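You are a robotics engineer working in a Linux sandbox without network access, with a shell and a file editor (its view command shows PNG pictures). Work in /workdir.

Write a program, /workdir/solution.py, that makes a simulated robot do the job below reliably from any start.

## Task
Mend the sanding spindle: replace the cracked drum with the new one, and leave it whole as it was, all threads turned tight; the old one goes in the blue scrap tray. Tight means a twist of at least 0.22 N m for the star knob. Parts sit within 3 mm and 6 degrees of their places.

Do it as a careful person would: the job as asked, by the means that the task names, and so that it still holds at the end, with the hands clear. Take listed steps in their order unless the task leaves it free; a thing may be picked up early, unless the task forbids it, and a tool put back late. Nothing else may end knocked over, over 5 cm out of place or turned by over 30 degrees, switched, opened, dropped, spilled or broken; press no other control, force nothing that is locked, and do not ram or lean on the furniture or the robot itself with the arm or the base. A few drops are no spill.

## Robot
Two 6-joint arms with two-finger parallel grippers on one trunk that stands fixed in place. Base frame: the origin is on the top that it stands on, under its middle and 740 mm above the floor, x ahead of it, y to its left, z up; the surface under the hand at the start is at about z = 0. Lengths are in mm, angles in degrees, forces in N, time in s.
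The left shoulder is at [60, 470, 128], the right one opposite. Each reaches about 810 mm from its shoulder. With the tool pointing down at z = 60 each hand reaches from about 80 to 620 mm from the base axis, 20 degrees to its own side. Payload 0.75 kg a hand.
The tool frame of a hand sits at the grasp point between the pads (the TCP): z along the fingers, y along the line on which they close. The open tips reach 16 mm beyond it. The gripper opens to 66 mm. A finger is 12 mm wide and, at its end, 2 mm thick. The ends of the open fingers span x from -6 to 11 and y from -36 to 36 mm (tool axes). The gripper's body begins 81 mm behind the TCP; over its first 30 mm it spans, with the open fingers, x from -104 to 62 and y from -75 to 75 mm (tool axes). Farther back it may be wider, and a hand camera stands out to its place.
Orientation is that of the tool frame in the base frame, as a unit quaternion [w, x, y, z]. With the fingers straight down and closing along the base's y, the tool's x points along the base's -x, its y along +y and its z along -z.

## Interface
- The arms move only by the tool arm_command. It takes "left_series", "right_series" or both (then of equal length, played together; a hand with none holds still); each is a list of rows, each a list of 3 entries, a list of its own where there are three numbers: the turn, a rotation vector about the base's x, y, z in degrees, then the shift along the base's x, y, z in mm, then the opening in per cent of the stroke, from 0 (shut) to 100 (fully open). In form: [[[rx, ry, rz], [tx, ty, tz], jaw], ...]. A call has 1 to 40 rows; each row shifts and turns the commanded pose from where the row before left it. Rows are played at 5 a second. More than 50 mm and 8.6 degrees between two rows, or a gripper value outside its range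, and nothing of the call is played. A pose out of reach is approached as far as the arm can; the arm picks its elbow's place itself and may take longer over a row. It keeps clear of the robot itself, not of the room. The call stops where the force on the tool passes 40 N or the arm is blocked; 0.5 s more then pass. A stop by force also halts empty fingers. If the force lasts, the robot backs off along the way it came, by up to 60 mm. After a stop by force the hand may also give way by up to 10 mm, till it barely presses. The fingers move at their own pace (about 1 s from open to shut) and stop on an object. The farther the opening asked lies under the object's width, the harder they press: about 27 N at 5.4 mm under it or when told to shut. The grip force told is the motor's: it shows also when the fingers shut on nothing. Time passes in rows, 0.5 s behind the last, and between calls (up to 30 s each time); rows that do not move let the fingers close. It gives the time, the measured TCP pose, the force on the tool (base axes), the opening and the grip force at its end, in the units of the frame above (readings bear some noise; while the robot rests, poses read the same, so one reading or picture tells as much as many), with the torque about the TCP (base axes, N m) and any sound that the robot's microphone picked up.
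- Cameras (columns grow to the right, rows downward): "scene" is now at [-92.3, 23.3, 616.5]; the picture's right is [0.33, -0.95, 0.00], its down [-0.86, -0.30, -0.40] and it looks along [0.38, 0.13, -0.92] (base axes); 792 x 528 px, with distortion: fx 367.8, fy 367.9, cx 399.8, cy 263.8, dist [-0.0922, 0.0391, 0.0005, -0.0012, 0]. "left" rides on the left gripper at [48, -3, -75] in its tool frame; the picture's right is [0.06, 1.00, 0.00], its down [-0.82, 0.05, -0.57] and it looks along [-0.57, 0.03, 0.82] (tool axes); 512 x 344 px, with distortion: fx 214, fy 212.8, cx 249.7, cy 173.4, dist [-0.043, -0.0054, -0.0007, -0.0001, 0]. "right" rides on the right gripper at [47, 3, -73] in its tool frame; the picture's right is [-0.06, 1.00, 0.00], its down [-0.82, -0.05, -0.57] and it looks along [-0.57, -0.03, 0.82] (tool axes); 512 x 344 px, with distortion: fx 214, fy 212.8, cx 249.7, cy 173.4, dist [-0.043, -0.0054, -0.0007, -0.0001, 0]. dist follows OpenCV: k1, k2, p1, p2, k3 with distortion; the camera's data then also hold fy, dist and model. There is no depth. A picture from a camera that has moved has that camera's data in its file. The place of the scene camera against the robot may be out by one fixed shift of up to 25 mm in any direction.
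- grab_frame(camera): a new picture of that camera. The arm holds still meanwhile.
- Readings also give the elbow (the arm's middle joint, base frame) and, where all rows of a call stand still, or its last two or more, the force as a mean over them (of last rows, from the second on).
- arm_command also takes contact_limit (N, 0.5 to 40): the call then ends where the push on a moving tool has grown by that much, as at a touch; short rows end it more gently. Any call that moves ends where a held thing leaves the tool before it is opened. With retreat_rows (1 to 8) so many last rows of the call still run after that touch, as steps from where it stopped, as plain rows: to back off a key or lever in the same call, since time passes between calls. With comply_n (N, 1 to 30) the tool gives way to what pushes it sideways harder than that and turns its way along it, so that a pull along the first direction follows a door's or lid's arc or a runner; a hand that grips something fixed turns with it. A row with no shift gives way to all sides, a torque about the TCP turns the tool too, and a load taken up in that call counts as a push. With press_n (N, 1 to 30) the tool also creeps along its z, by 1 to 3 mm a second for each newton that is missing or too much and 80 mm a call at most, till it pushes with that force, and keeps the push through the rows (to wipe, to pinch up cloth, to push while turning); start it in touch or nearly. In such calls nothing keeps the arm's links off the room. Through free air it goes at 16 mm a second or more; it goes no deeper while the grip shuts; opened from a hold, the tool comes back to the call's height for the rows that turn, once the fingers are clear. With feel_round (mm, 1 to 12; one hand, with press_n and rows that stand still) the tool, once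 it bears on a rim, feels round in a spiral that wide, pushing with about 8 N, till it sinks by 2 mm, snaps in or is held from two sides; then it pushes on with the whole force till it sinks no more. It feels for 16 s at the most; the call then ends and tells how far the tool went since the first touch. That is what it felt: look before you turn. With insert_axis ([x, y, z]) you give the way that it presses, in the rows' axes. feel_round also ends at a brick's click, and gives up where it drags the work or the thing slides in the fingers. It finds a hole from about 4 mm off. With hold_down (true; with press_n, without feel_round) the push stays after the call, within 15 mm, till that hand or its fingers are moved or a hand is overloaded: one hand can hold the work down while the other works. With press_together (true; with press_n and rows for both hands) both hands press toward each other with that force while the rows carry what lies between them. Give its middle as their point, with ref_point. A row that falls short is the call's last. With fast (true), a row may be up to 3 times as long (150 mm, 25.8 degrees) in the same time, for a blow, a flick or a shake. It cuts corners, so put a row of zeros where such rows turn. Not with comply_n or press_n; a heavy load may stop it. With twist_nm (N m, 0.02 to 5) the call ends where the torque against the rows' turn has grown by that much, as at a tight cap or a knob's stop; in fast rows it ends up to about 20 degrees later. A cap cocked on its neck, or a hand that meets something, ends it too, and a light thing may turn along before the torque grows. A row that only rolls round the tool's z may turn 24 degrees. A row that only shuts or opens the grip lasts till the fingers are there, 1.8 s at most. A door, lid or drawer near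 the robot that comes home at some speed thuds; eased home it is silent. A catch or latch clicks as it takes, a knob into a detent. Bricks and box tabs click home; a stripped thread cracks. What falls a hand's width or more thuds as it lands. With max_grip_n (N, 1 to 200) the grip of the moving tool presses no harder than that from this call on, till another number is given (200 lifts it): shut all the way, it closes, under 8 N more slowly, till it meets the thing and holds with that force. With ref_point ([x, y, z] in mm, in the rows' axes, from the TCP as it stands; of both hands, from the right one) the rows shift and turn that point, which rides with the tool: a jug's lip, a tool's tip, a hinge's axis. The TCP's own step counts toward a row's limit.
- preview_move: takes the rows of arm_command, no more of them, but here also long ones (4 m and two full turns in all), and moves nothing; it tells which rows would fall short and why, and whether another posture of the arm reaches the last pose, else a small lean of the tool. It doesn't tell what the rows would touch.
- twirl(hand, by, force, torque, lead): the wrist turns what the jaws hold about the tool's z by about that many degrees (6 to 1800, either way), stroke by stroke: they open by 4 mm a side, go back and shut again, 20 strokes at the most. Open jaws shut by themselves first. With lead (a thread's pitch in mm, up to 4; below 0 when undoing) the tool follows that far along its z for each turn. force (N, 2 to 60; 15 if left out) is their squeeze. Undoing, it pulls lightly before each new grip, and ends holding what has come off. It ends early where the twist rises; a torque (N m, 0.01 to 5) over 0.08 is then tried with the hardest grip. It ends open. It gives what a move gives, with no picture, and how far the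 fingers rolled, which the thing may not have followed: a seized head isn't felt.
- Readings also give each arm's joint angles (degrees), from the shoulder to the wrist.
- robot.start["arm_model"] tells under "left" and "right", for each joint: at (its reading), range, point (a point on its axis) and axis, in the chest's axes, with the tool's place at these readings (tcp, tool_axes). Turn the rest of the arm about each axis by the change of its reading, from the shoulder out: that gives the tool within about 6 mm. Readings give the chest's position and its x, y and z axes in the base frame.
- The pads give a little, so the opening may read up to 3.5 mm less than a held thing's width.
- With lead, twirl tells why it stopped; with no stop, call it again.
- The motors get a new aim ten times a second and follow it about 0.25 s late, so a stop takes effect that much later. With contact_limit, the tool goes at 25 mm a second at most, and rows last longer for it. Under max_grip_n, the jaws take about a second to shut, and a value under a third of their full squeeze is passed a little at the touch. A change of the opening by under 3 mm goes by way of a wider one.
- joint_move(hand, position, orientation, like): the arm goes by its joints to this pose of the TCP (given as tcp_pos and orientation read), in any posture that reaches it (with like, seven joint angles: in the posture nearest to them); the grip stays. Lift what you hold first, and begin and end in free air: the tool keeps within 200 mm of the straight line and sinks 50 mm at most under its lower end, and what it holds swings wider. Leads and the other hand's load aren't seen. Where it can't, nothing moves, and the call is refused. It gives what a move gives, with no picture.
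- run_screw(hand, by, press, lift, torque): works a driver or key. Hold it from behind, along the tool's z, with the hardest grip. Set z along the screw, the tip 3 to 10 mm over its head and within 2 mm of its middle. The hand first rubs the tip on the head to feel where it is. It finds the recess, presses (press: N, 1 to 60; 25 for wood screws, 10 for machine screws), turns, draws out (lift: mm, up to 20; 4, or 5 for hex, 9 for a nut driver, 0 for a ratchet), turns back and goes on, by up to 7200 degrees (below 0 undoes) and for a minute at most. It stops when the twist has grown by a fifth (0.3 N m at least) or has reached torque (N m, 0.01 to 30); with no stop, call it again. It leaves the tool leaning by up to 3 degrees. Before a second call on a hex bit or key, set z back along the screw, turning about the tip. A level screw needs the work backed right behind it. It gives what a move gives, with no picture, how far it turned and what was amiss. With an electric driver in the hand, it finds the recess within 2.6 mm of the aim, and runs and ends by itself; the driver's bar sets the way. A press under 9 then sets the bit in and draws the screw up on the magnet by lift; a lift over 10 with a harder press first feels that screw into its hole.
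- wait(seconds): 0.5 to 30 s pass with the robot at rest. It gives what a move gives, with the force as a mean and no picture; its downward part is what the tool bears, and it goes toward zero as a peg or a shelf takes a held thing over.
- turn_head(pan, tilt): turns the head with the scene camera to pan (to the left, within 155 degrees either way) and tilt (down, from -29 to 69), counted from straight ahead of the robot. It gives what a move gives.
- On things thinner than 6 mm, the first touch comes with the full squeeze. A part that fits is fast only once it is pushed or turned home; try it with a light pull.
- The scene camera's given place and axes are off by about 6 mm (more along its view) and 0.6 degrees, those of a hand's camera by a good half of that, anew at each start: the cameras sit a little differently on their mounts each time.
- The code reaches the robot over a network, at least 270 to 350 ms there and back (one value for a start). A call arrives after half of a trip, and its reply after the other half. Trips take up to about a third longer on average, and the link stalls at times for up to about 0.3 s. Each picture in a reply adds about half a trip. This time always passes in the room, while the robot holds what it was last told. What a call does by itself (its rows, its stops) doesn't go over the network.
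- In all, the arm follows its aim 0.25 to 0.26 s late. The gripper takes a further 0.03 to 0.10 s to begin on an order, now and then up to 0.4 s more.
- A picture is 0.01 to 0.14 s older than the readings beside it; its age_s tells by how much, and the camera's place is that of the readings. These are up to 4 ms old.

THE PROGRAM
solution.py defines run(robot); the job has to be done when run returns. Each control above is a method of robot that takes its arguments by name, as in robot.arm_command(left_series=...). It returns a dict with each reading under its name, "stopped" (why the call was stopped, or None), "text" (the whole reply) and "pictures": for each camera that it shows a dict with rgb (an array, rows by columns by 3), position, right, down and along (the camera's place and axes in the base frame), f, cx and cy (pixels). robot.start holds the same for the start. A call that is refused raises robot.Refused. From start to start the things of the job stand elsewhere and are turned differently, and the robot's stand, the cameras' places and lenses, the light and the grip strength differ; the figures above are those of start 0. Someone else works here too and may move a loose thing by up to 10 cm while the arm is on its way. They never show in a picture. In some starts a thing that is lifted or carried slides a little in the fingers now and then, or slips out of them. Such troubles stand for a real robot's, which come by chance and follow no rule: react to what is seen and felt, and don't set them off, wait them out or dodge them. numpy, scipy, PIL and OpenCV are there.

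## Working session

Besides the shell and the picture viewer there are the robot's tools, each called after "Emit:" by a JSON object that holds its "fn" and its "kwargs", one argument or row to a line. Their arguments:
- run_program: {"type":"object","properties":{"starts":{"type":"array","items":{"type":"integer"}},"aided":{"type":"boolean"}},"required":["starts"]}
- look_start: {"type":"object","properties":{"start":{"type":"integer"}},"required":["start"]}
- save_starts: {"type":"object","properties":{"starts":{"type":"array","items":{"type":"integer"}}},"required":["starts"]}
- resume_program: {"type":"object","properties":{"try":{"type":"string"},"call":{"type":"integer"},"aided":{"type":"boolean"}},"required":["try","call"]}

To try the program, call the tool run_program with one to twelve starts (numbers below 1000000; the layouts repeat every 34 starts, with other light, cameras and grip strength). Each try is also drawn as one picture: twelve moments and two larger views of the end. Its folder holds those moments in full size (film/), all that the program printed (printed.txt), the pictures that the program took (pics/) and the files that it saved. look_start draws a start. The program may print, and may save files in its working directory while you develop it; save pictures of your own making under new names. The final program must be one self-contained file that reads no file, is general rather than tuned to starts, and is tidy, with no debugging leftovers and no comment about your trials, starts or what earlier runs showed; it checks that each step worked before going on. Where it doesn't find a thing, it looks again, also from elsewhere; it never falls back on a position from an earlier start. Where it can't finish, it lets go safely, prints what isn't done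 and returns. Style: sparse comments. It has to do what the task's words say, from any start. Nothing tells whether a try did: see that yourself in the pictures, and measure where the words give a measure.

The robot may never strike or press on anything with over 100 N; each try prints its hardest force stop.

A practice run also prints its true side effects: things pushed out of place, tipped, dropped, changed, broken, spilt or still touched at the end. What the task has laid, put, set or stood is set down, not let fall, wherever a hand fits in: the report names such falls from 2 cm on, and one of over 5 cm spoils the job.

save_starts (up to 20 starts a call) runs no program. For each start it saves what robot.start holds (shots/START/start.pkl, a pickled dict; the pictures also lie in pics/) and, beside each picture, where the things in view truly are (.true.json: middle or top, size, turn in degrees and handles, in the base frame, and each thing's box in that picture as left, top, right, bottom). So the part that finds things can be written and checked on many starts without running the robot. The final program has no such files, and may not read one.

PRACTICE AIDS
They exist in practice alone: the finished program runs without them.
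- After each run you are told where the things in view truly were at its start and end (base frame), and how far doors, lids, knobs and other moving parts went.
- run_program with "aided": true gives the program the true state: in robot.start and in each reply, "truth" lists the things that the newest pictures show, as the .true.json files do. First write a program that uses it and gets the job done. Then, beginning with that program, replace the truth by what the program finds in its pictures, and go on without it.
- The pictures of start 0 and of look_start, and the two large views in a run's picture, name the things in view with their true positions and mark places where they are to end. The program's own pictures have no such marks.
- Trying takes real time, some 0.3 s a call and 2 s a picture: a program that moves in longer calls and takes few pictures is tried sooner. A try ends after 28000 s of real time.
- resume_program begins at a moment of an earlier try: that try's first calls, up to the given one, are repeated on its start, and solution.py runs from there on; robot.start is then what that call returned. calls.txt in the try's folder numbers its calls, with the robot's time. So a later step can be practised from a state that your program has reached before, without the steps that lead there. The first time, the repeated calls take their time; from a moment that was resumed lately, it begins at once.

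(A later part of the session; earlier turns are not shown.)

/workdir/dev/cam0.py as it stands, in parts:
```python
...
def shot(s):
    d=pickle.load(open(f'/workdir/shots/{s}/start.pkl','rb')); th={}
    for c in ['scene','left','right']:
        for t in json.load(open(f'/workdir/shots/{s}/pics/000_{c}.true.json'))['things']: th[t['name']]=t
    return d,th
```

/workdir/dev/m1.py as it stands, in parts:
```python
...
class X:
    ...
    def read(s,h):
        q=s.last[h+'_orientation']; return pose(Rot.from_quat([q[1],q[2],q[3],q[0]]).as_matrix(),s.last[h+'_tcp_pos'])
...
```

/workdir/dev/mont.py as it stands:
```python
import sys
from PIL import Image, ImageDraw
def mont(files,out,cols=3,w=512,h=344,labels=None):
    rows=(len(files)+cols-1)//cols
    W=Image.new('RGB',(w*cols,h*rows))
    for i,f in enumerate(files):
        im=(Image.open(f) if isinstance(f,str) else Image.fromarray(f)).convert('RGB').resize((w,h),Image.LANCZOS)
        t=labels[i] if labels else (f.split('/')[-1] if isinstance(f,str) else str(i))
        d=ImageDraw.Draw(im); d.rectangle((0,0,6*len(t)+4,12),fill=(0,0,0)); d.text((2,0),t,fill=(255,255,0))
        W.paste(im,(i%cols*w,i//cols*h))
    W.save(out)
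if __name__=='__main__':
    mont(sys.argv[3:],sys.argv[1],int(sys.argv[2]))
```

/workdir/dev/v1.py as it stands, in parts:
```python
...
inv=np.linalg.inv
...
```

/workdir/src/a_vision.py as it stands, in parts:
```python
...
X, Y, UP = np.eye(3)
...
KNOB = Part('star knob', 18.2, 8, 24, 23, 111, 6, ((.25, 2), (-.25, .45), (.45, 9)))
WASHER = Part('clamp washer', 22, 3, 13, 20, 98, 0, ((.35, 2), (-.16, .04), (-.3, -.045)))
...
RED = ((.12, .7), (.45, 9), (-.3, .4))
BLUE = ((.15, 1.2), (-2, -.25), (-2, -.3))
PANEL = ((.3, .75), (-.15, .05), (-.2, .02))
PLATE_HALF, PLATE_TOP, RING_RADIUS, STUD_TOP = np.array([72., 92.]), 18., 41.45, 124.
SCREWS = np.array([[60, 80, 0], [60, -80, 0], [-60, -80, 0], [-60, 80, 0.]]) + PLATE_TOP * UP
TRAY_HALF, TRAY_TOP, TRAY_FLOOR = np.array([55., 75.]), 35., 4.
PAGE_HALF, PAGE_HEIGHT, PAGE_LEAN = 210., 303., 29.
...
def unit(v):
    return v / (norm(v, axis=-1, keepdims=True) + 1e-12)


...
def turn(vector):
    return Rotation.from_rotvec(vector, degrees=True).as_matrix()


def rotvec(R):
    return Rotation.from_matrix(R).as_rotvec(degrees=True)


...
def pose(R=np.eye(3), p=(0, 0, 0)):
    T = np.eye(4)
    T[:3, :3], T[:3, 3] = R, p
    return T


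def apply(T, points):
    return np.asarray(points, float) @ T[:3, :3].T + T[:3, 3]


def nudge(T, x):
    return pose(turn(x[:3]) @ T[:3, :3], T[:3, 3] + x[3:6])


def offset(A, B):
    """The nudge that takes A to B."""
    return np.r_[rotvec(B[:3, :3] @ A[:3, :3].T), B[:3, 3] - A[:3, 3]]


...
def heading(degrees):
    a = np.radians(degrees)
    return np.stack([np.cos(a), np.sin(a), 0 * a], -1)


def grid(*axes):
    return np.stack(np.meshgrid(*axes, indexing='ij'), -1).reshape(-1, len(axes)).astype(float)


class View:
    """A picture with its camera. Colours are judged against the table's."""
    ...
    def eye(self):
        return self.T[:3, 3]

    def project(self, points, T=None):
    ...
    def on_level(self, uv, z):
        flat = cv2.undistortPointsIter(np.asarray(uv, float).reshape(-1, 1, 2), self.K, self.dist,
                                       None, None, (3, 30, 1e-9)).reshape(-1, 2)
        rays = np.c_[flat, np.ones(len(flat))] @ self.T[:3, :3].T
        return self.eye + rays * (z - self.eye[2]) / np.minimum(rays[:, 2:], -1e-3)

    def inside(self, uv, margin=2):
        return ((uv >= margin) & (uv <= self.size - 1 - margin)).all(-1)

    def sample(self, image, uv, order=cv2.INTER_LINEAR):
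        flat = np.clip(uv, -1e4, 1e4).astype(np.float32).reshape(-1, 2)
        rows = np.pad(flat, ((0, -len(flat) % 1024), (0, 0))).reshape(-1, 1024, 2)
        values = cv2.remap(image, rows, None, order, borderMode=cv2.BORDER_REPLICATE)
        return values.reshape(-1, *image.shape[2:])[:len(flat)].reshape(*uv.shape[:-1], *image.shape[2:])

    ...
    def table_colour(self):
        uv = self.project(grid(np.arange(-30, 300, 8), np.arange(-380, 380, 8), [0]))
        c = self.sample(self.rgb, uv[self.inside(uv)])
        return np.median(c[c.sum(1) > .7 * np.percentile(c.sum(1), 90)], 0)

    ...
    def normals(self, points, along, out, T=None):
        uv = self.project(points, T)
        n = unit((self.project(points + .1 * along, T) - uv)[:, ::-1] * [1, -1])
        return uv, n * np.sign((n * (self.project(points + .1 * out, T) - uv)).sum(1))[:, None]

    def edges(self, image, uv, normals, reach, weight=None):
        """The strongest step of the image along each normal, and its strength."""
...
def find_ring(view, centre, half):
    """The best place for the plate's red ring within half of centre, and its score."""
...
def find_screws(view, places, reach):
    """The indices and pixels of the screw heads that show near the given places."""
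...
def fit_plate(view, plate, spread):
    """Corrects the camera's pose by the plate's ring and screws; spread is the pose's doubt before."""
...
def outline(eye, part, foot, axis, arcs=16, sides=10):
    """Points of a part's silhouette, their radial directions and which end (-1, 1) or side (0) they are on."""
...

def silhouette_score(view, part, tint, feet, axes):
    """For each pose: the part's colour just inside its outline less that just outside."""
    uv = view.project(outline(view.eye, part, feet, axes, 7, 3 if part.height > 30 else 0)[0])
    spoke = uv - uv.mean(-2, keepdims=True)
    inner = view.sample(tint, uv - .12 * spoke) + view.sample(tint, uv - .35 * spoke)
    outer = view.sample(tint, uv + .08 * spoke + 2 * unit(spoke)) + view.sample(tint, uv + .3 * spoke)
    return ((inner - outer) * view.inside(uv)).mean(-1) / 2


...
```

View /tmp/m.png

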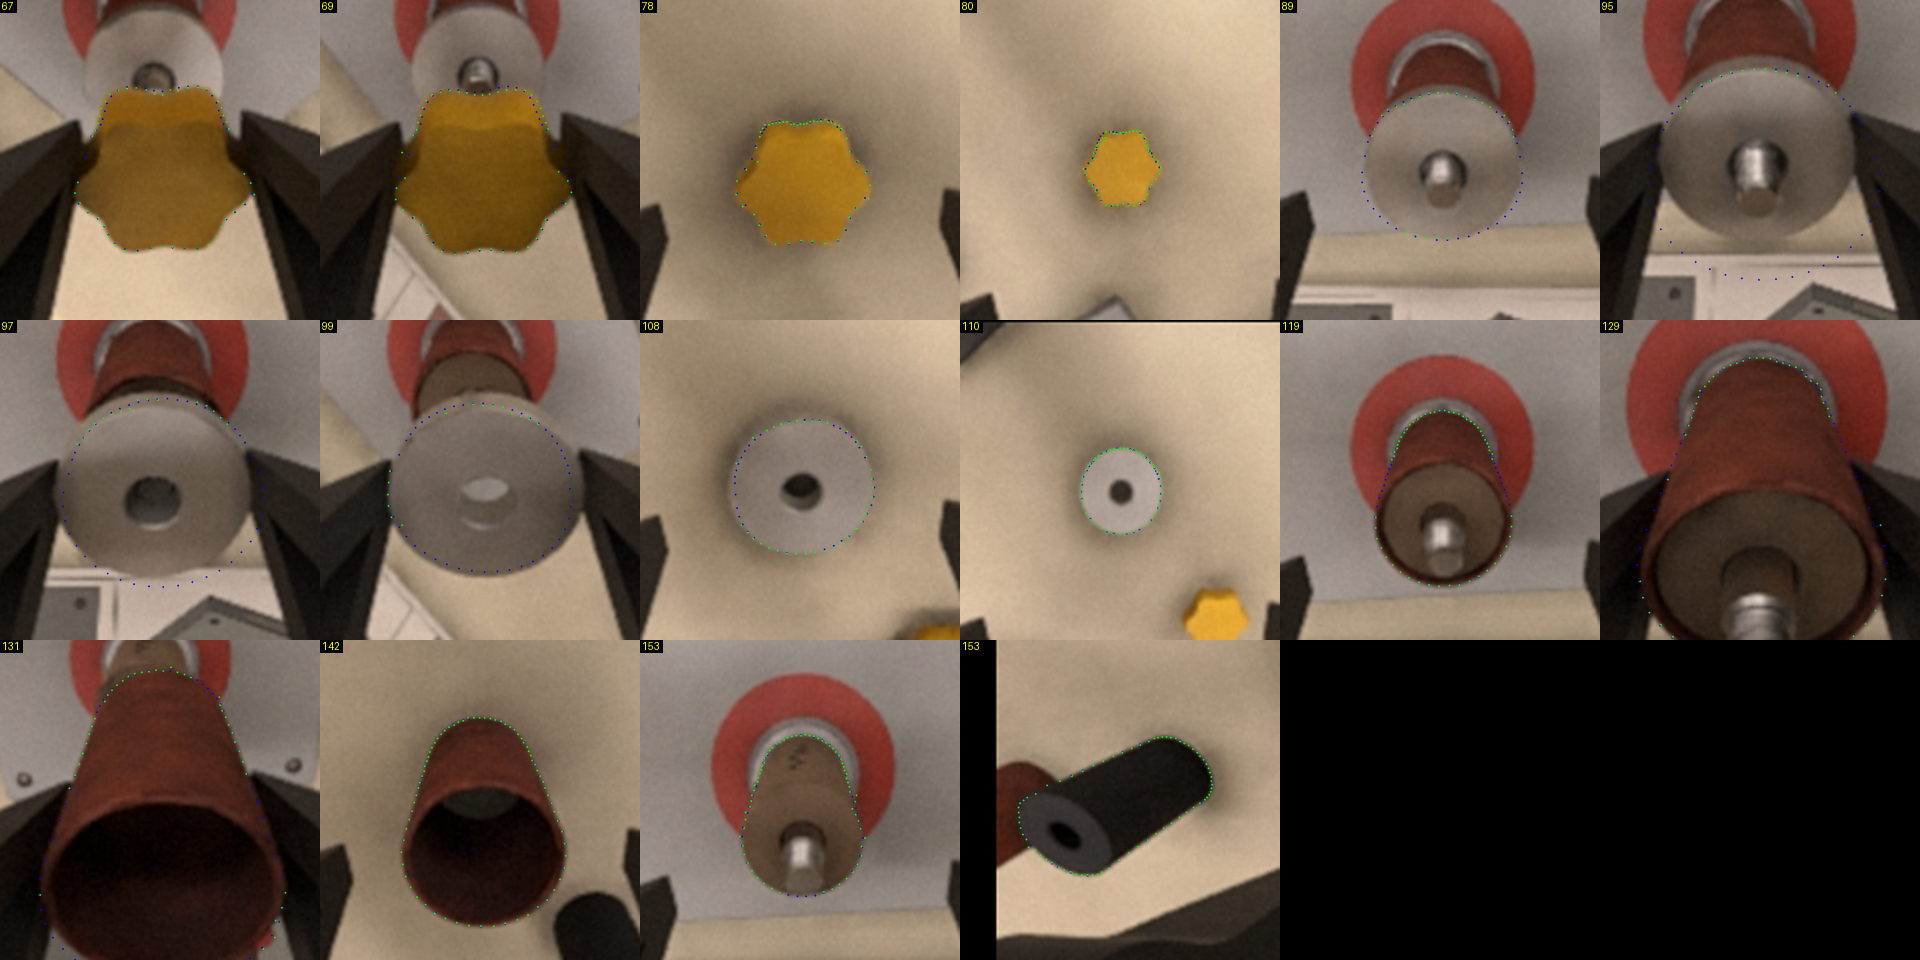

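```bash
cd /workdir && python3 - <<'E'
import pickle,glob
seen=set()
for f in sorted(glob.glob('runs/00[67]*/log.pkl')):
    for l in pickle.load(open(f,'rb')):
        if l[0]=='preview_move':
            t=l[3]['text']
            k=t[:25]+t[-60:]
            if len(seen)<7 and k not in seen: seen.add(k); print({k:v for k,v in l[3].items() if k!='text'},'\n',t,'\n')
log=pickle.load(open('runs/008_start0/log.pkl','rb'))
print({k:v for k,v in log[72][3].items() if k not in('truth',)})
print({k:v for k,v in log[73][3].items() if k not in('truth','pictures')}, {k:v for k,v in log[73][3]['pictures']['right'].items() if k!='rgb'})
d=pickle.load(open('shots/0/start.pkl','rb')); print(d.keys()); print(d['arm_model']['right'])
E
cat runs/008_start0/calls.txt | head -5 | cut -c1-300
```

```text
{'stopped': "stopped in row 16 (right hand): the force on the tool changed by as much as was asked; the commanded pose now lies on the row's line, as far along as the tool got", 'text': "time_s: 163.3\nleft_tcp_pos: [197.9, 331.7, 293.0]\nleft_orientation: [0.002, 0.0, 1.0, -0.006]\nleft_contact_force: [0.5, 0.6, -0.8]\nleft_moment: [0.02, -0.02, 0.0]\nleft_grip_width: 65.9\nleft_gripper_force: 0.1\nleft_joint angles: [44.7, -29.8, 0.0, 105.3, 0.3, 103.8, 44.7]\nleft_elbow: [-8.8, 538.0, 418.0]\nright_tcp_pos: [61.3, -182.8, 26.8]\nright_orientation: [-0.031, -0.548, 0.836, -0.002]\nright_contact_force: [-0.5, -5.1, -1.2]\nright_moment: [0.27, -0.09, 0.02]\nright_grip_width: 37.4\nright_gripper_force: 27.0\nright_joint angles: [87.8, 2.2, 0.0, 129.5, 3.7, 50.6, 18.9]\nright_elbow: [62.8, -399.0, 426.0]\nright joints allow a turn about the tool's z of: [150.0, -190.0]\nchest position: [0.1, 0.0, 128.2]\nchest axes: [[1.0, 0.0, 0.0], [0.0, 1.0, 0.0], [0.0, 0.0, 1.0]]\nhead pan, tilt: [19.0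, 66.2]\nstopped in row 16 (right hand): the force on the tool changed by as much as was asked; the commanded pose now lies on the row's line, as far along as the tool got", 'time_s': 163.3, 'left_tcp_pos': [197.9, 331.7, 293.0], 'left_orientation': [0.002, 0.0, 1.0, -0.006], 'left_contact_force': [0.5, 0.6, -0.8], 'left_moment': [0.02, -0.02, 0.0], 'left_grip_width': 65.9, 'left_gripper_force': 0.1, 'left_joint angles': [44.7, -29.8, 0.0, 105.3, 0.3, 103.8, 44.7], 'left_elbow': [-8.8, 538.0, 418.0], 'right_tcp_pos': [61.3, -182.8, 26.8], 'right_orientation': [-0.031, -0.548, 0.836, -0.002], 'right_contact_force': [-0.5, -5.1, -1.2], 'right_moment': [0.27, -0.09, 0.02], 'right_grip_width': 37.4, 'right_gripper_force': 27.0, 'right_joint angles': [87.8, 2.2, 0.0, 129.5, 3.7, 50.6, 18.9], 'right_elbow': [62.8, -399.0, 426.0], "right joints allow a turn about the tool's z of": [150.0, -190.0], 'chest position': [0.1, 0.0, 128.2], 'chest axes': [[1.0, 0.0, 0.0], [0.0, 1.0, 0.0], [0.0, 0.0, 1.0]], 'head pan, tilt': [19.0, 66.2], 'stopped in row 16 (right hand)': "the force on the tool changed by as much as was asked; the commanded pose now lies on the row's line, as far along as the tool got", 'pictures': {}}
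{'stopped': None, 'text': 'taken', 'taken': ''} {'position': array([  43.1, -222.2,  102.9]), 'right': array([-0.8896,  0.4558,  0.0287]), 'down': array([0.4007, 0.7486, 0.5282]), 'along': array([ 0.2192,  0.4814, -0.8486]), 'f': 214.0, 'cx': 249.7, 'cy': 173.4, 'fy': 212.8, 'dist': array([-0.043 , -0.0054, -0.0007, -0.0001,  0.    ]), 'model': 'radial', 'age_s': 0.052}
dict_keys(['stopped', 'text', 'time_s', 'left_tcp_pos', 'left_orientation', 'left_contact_force', 'left_moment', 'left_grip_width', 'left_gripper_force', 'left_joint angles', 'left_elbow', 'right_tcp_pos', 'right_orientation', 'right_contact_force', 'right_moment', 'right_grip_width', 'right_gripper_force', 'right_joint angles', 'right_elbow', 'chest position', 'chest axes', 'head pan, tilt', 'pictures', 'arm_model'])
{'at': [50.31, 8.44, 0.0, 68.48, 0.07, 104.02, 50.04], 'range': [[-175.0, 175.0], [-104.0, 70.0], [0.0, 0.0], [2.0, 178.0], [-175.0, 175.0], [-105.0, 126.0], [-175.0, 175.0]], 'point': [[60.0, -470.0, -48.0], [60.0, -470.0, 0.0], [60.0, -470.0, 0.0], [125.7, -390.8, 288.0], [250.2, -240.9, 333.3], [312.4, -165.9, 355.9], [311.2, -167.2, 251.2]], 'axis': [[0.0, 0.0, 1.0], [-0.7695, 0.6387, 0.0], [0.0, 0.0, 0.0], [-0.7695, 0.6387, 0.0], [0.6221, 0.7495, 0.2263], [-0.7697, 0.6384, 0.0013], [-0.0114, -0.0118, -0.9999]], 'slides': [False, False, False, False, False, False, False], 'tcp': [310.2, -168.3, 156.2], 'tool_axes': [[-0.9999, -0.0042, 0.0107], [-0.0043, 0.9999, -0.0117], [-0.0106, -0.0118, -0.9999]]}
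1 2.5 s arm_command
2 5.0 s arm_command
3 5.3 s grab_frame
4 5.9 s grab_frame
5 9.4 s arm_command
```

```bash
cd /workdir && grep -rh -i "fall short\|falls short\|reach" runs/00[3-7]*/printed.txt | cut -c1-700 | sort | uniq -c | sort -rn | head -8; grep -n "preview" dev/e*.py dev/m*.py | cut -c1-400
```

```text
      1 preview_move  ['stopped', 'text', 'right hand would fall short', 'truth', 'pictures'] [] 
      1  right hand would fall short: row 6 (row 6: the arm would meet the robot's body; short by 20.0 mm and 4.0 degrees; no clear posture reaches the last pose from here; it does with the tool turned by [-11.0, 11.0, 0.0] degrees about the base axes)
dev/e1.py:21:        o=x.call('preview_move',show=True,right_series=x.rows('right',[11,-93,60],rz(90)@DOWN))
```

```bash
cd /workdir && python3 - <<'E'
s=open('src/a_vision.py').read()
i=s.index('def silhouette_score')
s=s[:i]+'''def colour_score(view, part, tint, feet, axes):
    """For each pose: the part's colour just inside its outline less that just outside."""
    uv = view.project(outline(view.eye, part, feet, axes, 7, 3 if part.height > 30 else 0)[0])
    spoke = uv - uv.mean(-2, keepdims=True)
    inner = view.sample(tint, uv - .12 * spoke) + view.sample(tint, uv - .35 * spoke)
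    outer = view.sample(tint, uv + .08 * spoke + 2 * unit(spoke)) + view.sample(tint, uv + .3 * spoke)
    return ((inner - outer) * view.inside(uv)).mean(-1) / 2


def edge_score(view, part, feet, axes):
    """For each pose: how much of the outline lies on an edge of the picture."""
    uv = view.project(outline(view.eye, part, feet, axes, 14, 5 if part.height > 30 else 0)[0])
    step = 1.5 * unit(uv - uv.mean(-2, keepdims=True))
    shade = np.log(cv2.GaussianBlur(view.rgb, (0, 0), .8) + 15)
    change = norm(view.sample(shade, uv + step) - view.sample(shade, uv - step), axis=-1)
    return (np.tanh(change / .2) * view.inside(uv)).mean(-1)


def fit_part(view, part, T, prior, spread):
    """Refines the pose T of a part by its edges; spread is the doubt of prior, in prior's own axes.

    Returns the pose and the share of the outline that agrees with it."""
    tint = None if part is WASHER else view.tint(part.tint)
    light = 255 * (view.rgb / 255) ** 2
    x = np.r_[offset(np.eye(4), inv(prior) @ T), 0, 0]
    doubt = np.r_[spread, [3 if part.lobes else .01] * 2]
    for reach in (5, 3, 2):
        T = prior @ nudge(np.eye(4), x)
        points, radial, end = outline(view.eye, part, T[:3, 3], T[:3, 2], 24, 12 if part.height > 30 else 1)
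        local, spokes = apply(inv(T), points), radial @ T[:3, :3]
        angle = part.lobes * np.arctan2(spokes[:, 1], spokes[:, 0])
        wave = np.c_[np.cos(angle), np.sin(angle)]

        def placed(x):
            return apply(prior @ nudge(np.eye(4), x), local + spokes * (wave @ x[6:])[:, None])
        along = np.where(end[:, None] == 0, T[:3, 2], np.cross(T[:3, 2], radial))
        uv, n = view.normals(placed(x), along, points - apply(T, .5 * (part.rim + part.height) * UP))
        edge, strength = view.edges(light, uv, n, reach + bool(part.lobes), tint)
        ok = strength > 2

        def misfit(x):
            return np.r_[((view.project(placed(x)) - edge) * n).sum(1)[ok] / .6, x / doubt]
        fit = least_squares(misfit, x, loss='cauchy', f_scale=2 if part.lobes else 1)
        x = fit.x
    view.dbg = (edge[ok], uv, fit.fun[:-8] * .6, x)  #DEV
    return prior @ nudge(np.eye(4), x), (abs(fit.fun[:-8]) < (3 if part.lobes else 2)).sum() / len(ok)


def fit_near(view, part, prior, spread):
    """Finds a part within about twice the spread of the prior pose."""
    def steps(doubt, step):
        return np.arange(-(2 * doubt // step), 2 * doubt // step + 1) * step
    tips = grid(steps(spread[0], 3), steps(spread[1], 3), [0])
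    shifts = grid(steps(spread[3], 1.2), steps(spread[4], 1.2), steps(spread[5], 2))
    axes = np.repeat(turn(tips)[:, :, 2], len(shifts), 0)
    moves = np.c_[np.repeat(tips, len(shifts), 0), np.tile(shifts, (len(tips), 1))]
    pivot = min(part.grasp, part.height - 5)
    feet = moves[:, 3:] + pivot * (UP - axes)
    args = apply(prior, feet), axes @ prior[:3, :3].T
    score = edge_score(view, part, *args) - .01 * ((moves / spread) ** 2).sum(1)
    if part is not WASHER:
        score += colour_score(view, part, view.tint(part.tint), *args)
    k = score.argmax()
    return fit_part(view, part, prior @ pose(turn(moves[k, :3]), feet[k]), prior, spread)


def blobs(mask, smallest):
    _, labels, stats, centres = cv2.connectedComponentsWithStats(mask.astype(np.uint8))
    order = [k for k in np.argsort(-stats[:, 4]) if k and stats[k, 4] >= smallest]
    return [(labels == k, centres[k]) for k in order]


def find_plate(view):
    """The plate's pose; the camera's height is corrected by the plate's size."""
    before = view.T.copy()
    rings = [find_ring(view, centre, 60) for centre in grid(np.arange(60, 421, 120), np.arange(-360, 361, 120))]
    for centre, score in sorted(rings, key=lambda ring: -ring[1])[:4]:
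        plates = [pose(turn(yaw * UP), centre * [1, 1, 0]) for yaw in range(-90, 90, 3)]
        shade = ndimage.gaussian_filter(view.grey, 2) - ndimage.gaussian_filter(view.grey, 5)
        plate = min(plates, key=lambda T: view.sample(shade, view.project(apply(T, SCREWS))).sum())
        which, pixels = find_screws(view, apply(plate, SCREWS), 8)
        if len(which) < 3:
            continue
        seen, model = (p[:, 0] + 1j * p[:, 1] for p in (view.on_level(pixels, PLATE_TOP), SCREWS[which]))
        plate[:3, :3] = turn(UP * np.angle(np.vdot(model - model.mean(), seen - seen.mean()), deg=True))
        if fit_plate(view, plate, (.5, 15)):
            shift = (before[:3, 3] - view.eye) * [1, 1, 0]
            plate[:3, 3] += shift
            view.T[:3, 3] += shift
            return plate
    return None


def find_tray(view):
    for mask, _ in blobs(view.tint(BLUE) > .5, 500)[:1]:
        border = max(cv2.findContours(mask.astype(np.uint8), cv2.RETR_EXTERNAL, cv2.CHAIN_APPROX_NONE)[0], key=len)
        rim = view.on_level(border, .8 * TRAY_TOP)[:, :2].astype(np.float32)
        centre, sides, yaw = cv2.minAreaRect(rim)
        if (abs(np.sort(sides) - 2 * TRAY_HALF) < 25).all():
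            return pose(turn(UP * (yaw + 90 * (sides[0] > sides[1]))), [*centre, 0])
    return None


def find_leaflet(view):
    """The page's frame (x into it, y to the left, z up along it), from the view from above printed on it."""
    def on_page(left, up):
        return np.c_[0 * left, left, up]
    around = heading(np.arange(0, 360, 15.))
    square = around / abs(around).max(1, keepdims=True)
    ring = on_page(24 * around[:, 0], 24 * around[:, 1])
    inner, outer = (on_page((69 + d) * square[:, 0] - 2, (52 + d) * square[:, 1] + 1) for d in (-5, 5))
    red, panel, mark = view.tint(RED), view.tint(PANEL), np.array([0, -128, 65.])
    best, page = 1.2, None
    for _, centre in blobs(view.tint(KNOB.tint) > .5, 20):
        for yaw in range(-45, 46):
            R = turn(yaw * UP) @ turn(PAGE_LEAN * Y)
            T = pose(R, view.on_level(centre, (R @ mark)[2])[0] - R @ mark)
            a, b, c = (view.sample(image, view.project(apply(T, mark + p))).mean()
                       for image, p in ((red, ring), (panel, inner), (panel, outer)))
            if a + b - c > best:
                best, page = a + b - c, T
    return page
'''
open('src/a_vision.py','w').write(s)
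E
cat > dev/t2.py <<'E'
import sys,time; sys.path.insert(0,'src'); sys.path.insert(0,'dev')
from a_vision import *
from cam0 import shot
np.set_printoptions(precision=1, suppress=True, linewidth=200,floatmode='fixed')
for s in range(34):
    d,th=shot(s); t=time.time(); v=View(d['pictures']['scene']); v.white=v.table_colour()
    P=find_plate(v); sh=P[:3,3]-(th['star knob']['centre'][:2]+[0]); T=find_tray(v); L=find_leaflet(v)
    l=th.get('leaflet')
    print(s,sh[:2],rotvec(P[:3,:3])[2].round(1),(v.eye-v.given[:3,3])[2].round(),'tray',(T[:3,3]-sh)[:2],rotvec(T[:3,:3])[2].round(),'page',None if L is None else (apply(L,[0,0,0])-sh+0*X)[:2],None if L is None else np.degrees(np.arctan2(-L[0,1],L[1,1])).round(),l and (np.array(l['centre'][:2])-96*heading(l['yaw']+90)[:2],l['yaw']+90),round(time.time()-t,1))
E
python3 dev/t2.py
```

```text
0 [-5.9 -3.9] 0.5 -14.0 tray [116.7 248.6] 0.0 page [300.1   2.6] -0.0 (array([305.2,   2.7]), -4.0) 0.5
1 [6.3 0.3] 0.2 -18.0 tray [117.4 248.1] 180.0 page [300.9 -18.3] 7.0 (array([307.1, -17.0]), 3.0) 0.4
2 [5.2 3.8] -0.1 -18.0 tray [120.0 249.1] 179.0 page [256.1  62.6] 4.0 (array([259.1,  62.6]), 2.0) 0.4
3 [-11.4  -0.7] 0.6 -25.0 tray [116.3 248.1] 0.0 page [273.5  68.3] 7.0 (array([280.1,  68.0]), 3.0) 0.4
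4 [4.3 3.2] -0.0 -7.0 tray [119.1 249.5] 180.0 page [264.9 -51.6] 9.0 (array([271.4, -49.4]), 5.0) 0.4
5 [5.3 3.0] -0.1 0.0 tray [118.7 248.0] 180.0 page [ 317.4 -104.5] 4.0 (array([ 324.0, -102.0]), 0.0) 0.4
6 [7.6 3.5] -0.5 -3.0 tray [121.2 248.6] 180.0 page [290.2 118.4] -6.0 (array([289.7, 117.7]), -7.0) 0.4
7 [-1.4 -5.4] -0.3 -6.0 tray [120.1 249.8] 179.0 page [287.7 -17.8] 9.0 (array([293.5, -16.0]), 6.0) 0.5
8 [-15.4  -4.7] 0.2 -22.0 tray [117.7 248.8] 0.0 page [ 260.9 -110.9] -9.0 (array([ 265.5, -109.4]), -13.0) 0.4
9 [3.6 0.4] -0.3 -15.0 tray [119.5 249.1] 180.0 page [312.4 -12.9] 7.0 (array([318.1, -10.0]), 3.0) 0.5
10 [  3.4 -10.0] -0.5 -13.0 tray [120.9 249.9] 179.0 page [301.7 -76.4] 1.0 (array([309.1, -74.0]), -3.0) 0.5
11 [-10.6 -10.0] -0.1 -24.0 tray [119.4 248.8] 180.0 page [322.1  -4.3] 3.0 (array([328.0,  -2.3]), -1.0) 0.4
12 [ 1.9 10.6] -0.1 -4.0 tray [119.2 199.3] 180.0 page [266.7 -60.1] -3.0 (array([272.5, -61.0]), -6.0) 0.5
13 [ 3.2 -6.1] -0.0 -11.0 tray [119.1 248.5] 180.0 page [250.9 -91.2] -0.0 (array([257.2, -89.3]), -4.0) 0.5
14 [3.5 8.9] 0.2 -22.0 tray [117.8 248.1] 0.0 page [297.7 -42.5] -2.0 (array([302.4, -43.6]), -5.0) 0.5
15 [-2.7 -2.2] -0.3 -15.0 tray [120.0 249.7] 180.0 page [274.0 -53.7] 2.0 (array([280.0, -52.3]), -1.0) 0.5
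16 [ 7.1 -8.8] -0.2 -11.0 tray [119.4 249.4] 180.0 page [296.3  86.8] 2.0 (array([295.0,  86.3]), 1.0) 0.5Traceback (most recent call last):
  File "/workdir/dev/t2.py", line 7, in <module>
    P=find_plate(v); sh=P[:3,3]-(th['star knob']['centre'][:2]+[0]); T=find_tray(v); L=find_leaflet(v)
                        ~^^^^^^
TypeError: 'NoneType' object is not subscriptable
```

```bash
cd /workdir && cat > /tmp/a.py <<'E'
import sys,time; sys.path.insert(0,'src'); sys.path.insert(0,'dev')
from a_vision import *
from cam0 import shot
from mont import mont
np.set_printoptions(precision=1, suppress=True, linewidth=200,floatmode='fixed')
ims=[]
for s in (8,13,6):
    d,th=shot(s); v=View(d['pictures']['scene']); v.white=v.table_colour()
    P=find_plate(v); sh=P[:3,3]-(th['star knob']['centre'][:2]+[0]); l=th['leaflet']
    T=pose(turn((l['yaw']+90)*UP)@turn(29*Y),np.r_[np.array(l['centre'][:2])-96*heading(l['yaw']+90)[:2],0]+sh)
    g=grid(np.arange(160,-20,-.5),np.arange(230,-230,-.5)).reshape(360,920,2)
    ims.append(v.sample(v.rgb,v.project(apply(T,np.stack([0*g[...,0],g[...,1],g[...,0]],-1))),cv2.INTER_CUBIC).clip(0,255).astype(np.uint8))
d,th=shot(17); v=View(d['pictures']['scene'])
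ims.append(cv2.resize(v.rgb[220:328,300:576],(920,360),interpolation=cv2.INTER_CUBIC).clip(0,255).astype(np.uint8))
rings = [find_ring(v, centre, 60) for centre in grid(np.arange(60, 421, 120), np.arange(-360, 361, 120))]
print(sorted(rings,key=lambda r:-r[1])[:5])
centre=sorted(rings,key=lambda r:-r[1])[0][0]
plates = [pose(turn(yaw * UP), centre * [1, 1, 0]) for yaw in range(-90, 90, 3)]
shade = ndimage.gaussian_filter(v.grey, 2) - ndimage.gaussian_filter(v.grey, 5)
print(np.array([v.sample(shade, v.project(apply(T, SCREWS))).sum() for T in plates]))
print(find_screws(v,apply(plates[30],SCREWS),8))
mont(ims,'/tmp/m.png',2,920,360)
E
python3 /tmp/a.py
```

```text
[(array([176.0, -14.0,  18.0]), np.float32(0.79800606)), (array([ 330.0, -218.0,   18.0]), np.float32(0.48962486)), (array([354.0, -42.0,  18.0]), np.float32(0.2561007)), (array([328.0, -64.0,  18.0]), np.float32(0.24561346)), (array([360.0, -42.0,  18.0]), np.float32(0.18166253))]
[-91.9 -82.3 -32.8  15.4  27.6  -3.3 -17.9  20.1  44.2  42.4  32.6  21.3  11.7   4.5  -0.1  -4.2  -7.1  -5.8  -2.8  -1.7  -7.1 -20.9 -29.9 -32.5 -41.7 -47.8 -27.8  12.1  34.4  -9.9 -86.9 -51.7  27.1
  33.8  -3.1 -39.8 -48.4 -36.4 -20.3  -8.4   1.8   8.3  10.6  12.8  12.2   6.8   3.1   2.5   5.2   8.9  13.4  18.4  24.2  18.4 -17.9 -32.9   0.4  11.3 -13.8 -59.5]
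([0, 1, 2, 3], array([[393.7, 232.6],
       [474.8, 242.2],
       [472.4, 300.6],
       [384.8, 289.9]]))
```

View /tmp/m.png

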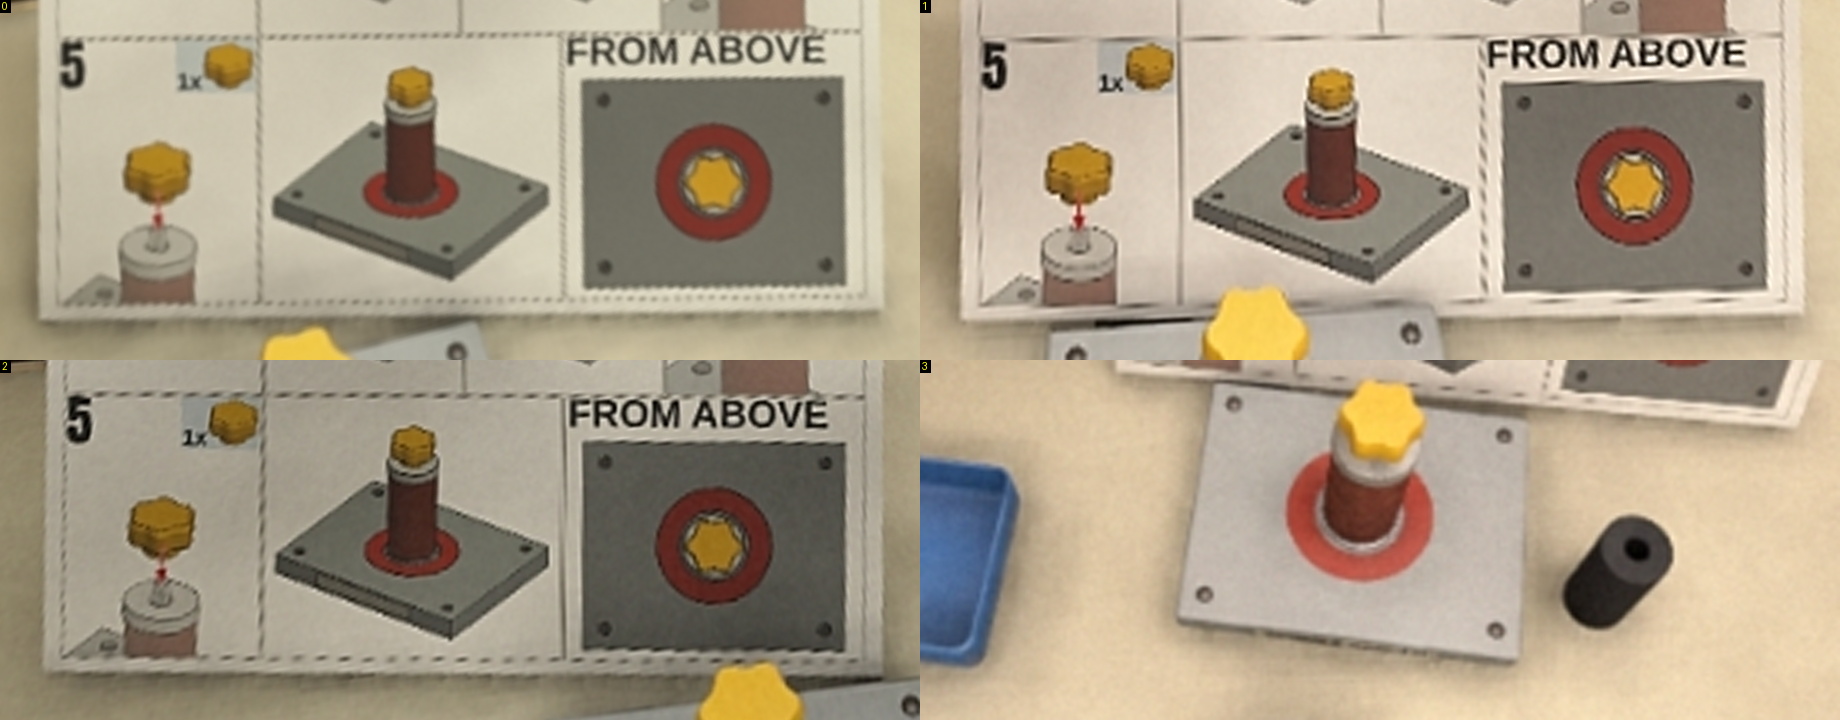

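```bash
cd /workdir && python3 - <<'E'
s=open('src/a_vision.py').read()
old=s[s.index("        plates = [pose(turn(yaw"):s.index("        if len(which) < 3:")]
new='''        plates = [pose(turn(yaw * UP), centre * [1, 1, 0]) for yaw in range(-90, 90, 4)]
        plate = max(plates, key=lambda T: len(find_screws(view, apply(T, SCREWS), 7)[0]))
        which, pixels = find_screws(view, apply(plate, SCREWS), 7)
'''
s=s.replace(old,new)
s=s.replace("(on_page((69 + d) * square[:, 0] - 2, (52 + d) * square[:, 1] + 1) for d in (-5, 5))","(on_page((65.5 + d) * square[:, 0], (52 + d) * square[:, 1]) for d in (-2.5, 2.5))").replace("[0, -128, 65.]","[0, -127, 67.]")
open('src/a_vision.py','w').write(s)
E
sed -i 's/^    print(s,sh/    if s%3==2 or L is None: print(s,sh/' dev/t2.py; python3 dev/t2.py
```

```text
2 [5.2 3.8] -0.1 -18.0 tray [120.0 249.2] 179.0 page [260.5  63.7] 1.0 (array([259.1,  62.6]), 2.0) 0.7
5 [5.3 3.0] -0.1 0.0 tray [118.7 248.0] 180.0 page [ 323.9 -102.2] -0.0 (array([ 324.0, -102.0]), 0.0) 0.7
8 [-15.4  -4.7] 0.2 -22.0 tray [117.7 248.8] 0.0 page [ 265.5 -110.5] -12.0 (array([ 265.5, -109.4]), -13.0) 0.7
11 [-10.6 -10.1] -0.1 -24.0 tray [119.5 248.8] 180.0 page [326.3  -3.0] -0.0 (array([328.0,  -2.3]), -1.0) 0.7
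14 [3.5 8.8] 0.2 -22.0 tray [117.9 248.1] 0.0 page [301.9 -41.7] -5.0 (array([302.4, -43.6]), -5.0) 0.7
17 [-7.8  4.2] 0.7 -12.0 tray [115.5 248.6] 1.0 page [267.9 -72.6] 4.0 (array([270.1, -72.4]), 2.0) 0.7
20 [-7.8 -0.9] -0.1 -19.0 tray [119.2 199.9] 180.0 page [ 288.8 -122.1] 1.0 (array([ 289.0, -122.7]), 1.0) 0.7
23 [5.7 5.8] -0.3 -12.0 tray [120.0 249.8] 179.0 page [258.3  71.1] 2.0 (array([256.1,  70.0]), 3.0) 0.7
26 [-9.4  1.1] 0.4 -17.0 tray [116.9 248.3] 0.0 page [285.0  52.9] 10.0 (array([288.2,  52.0]), 9.0) 0.7
29 [-18.1  -7.3] 0.2 -24.0 tray [118.3 248.7] 0.0 page [ 302.9 -133.8] 6.0 (array([ 305.4, -133.4]), 5.0) 0.7
32 [ -0.2 -12.1] -0.5 -10.0 tray [120.8 200.0] 180.0 page [ 322.4 -147.3] -2.0 (array([ 323.1, -145.6]), -2.0) 0.6
```

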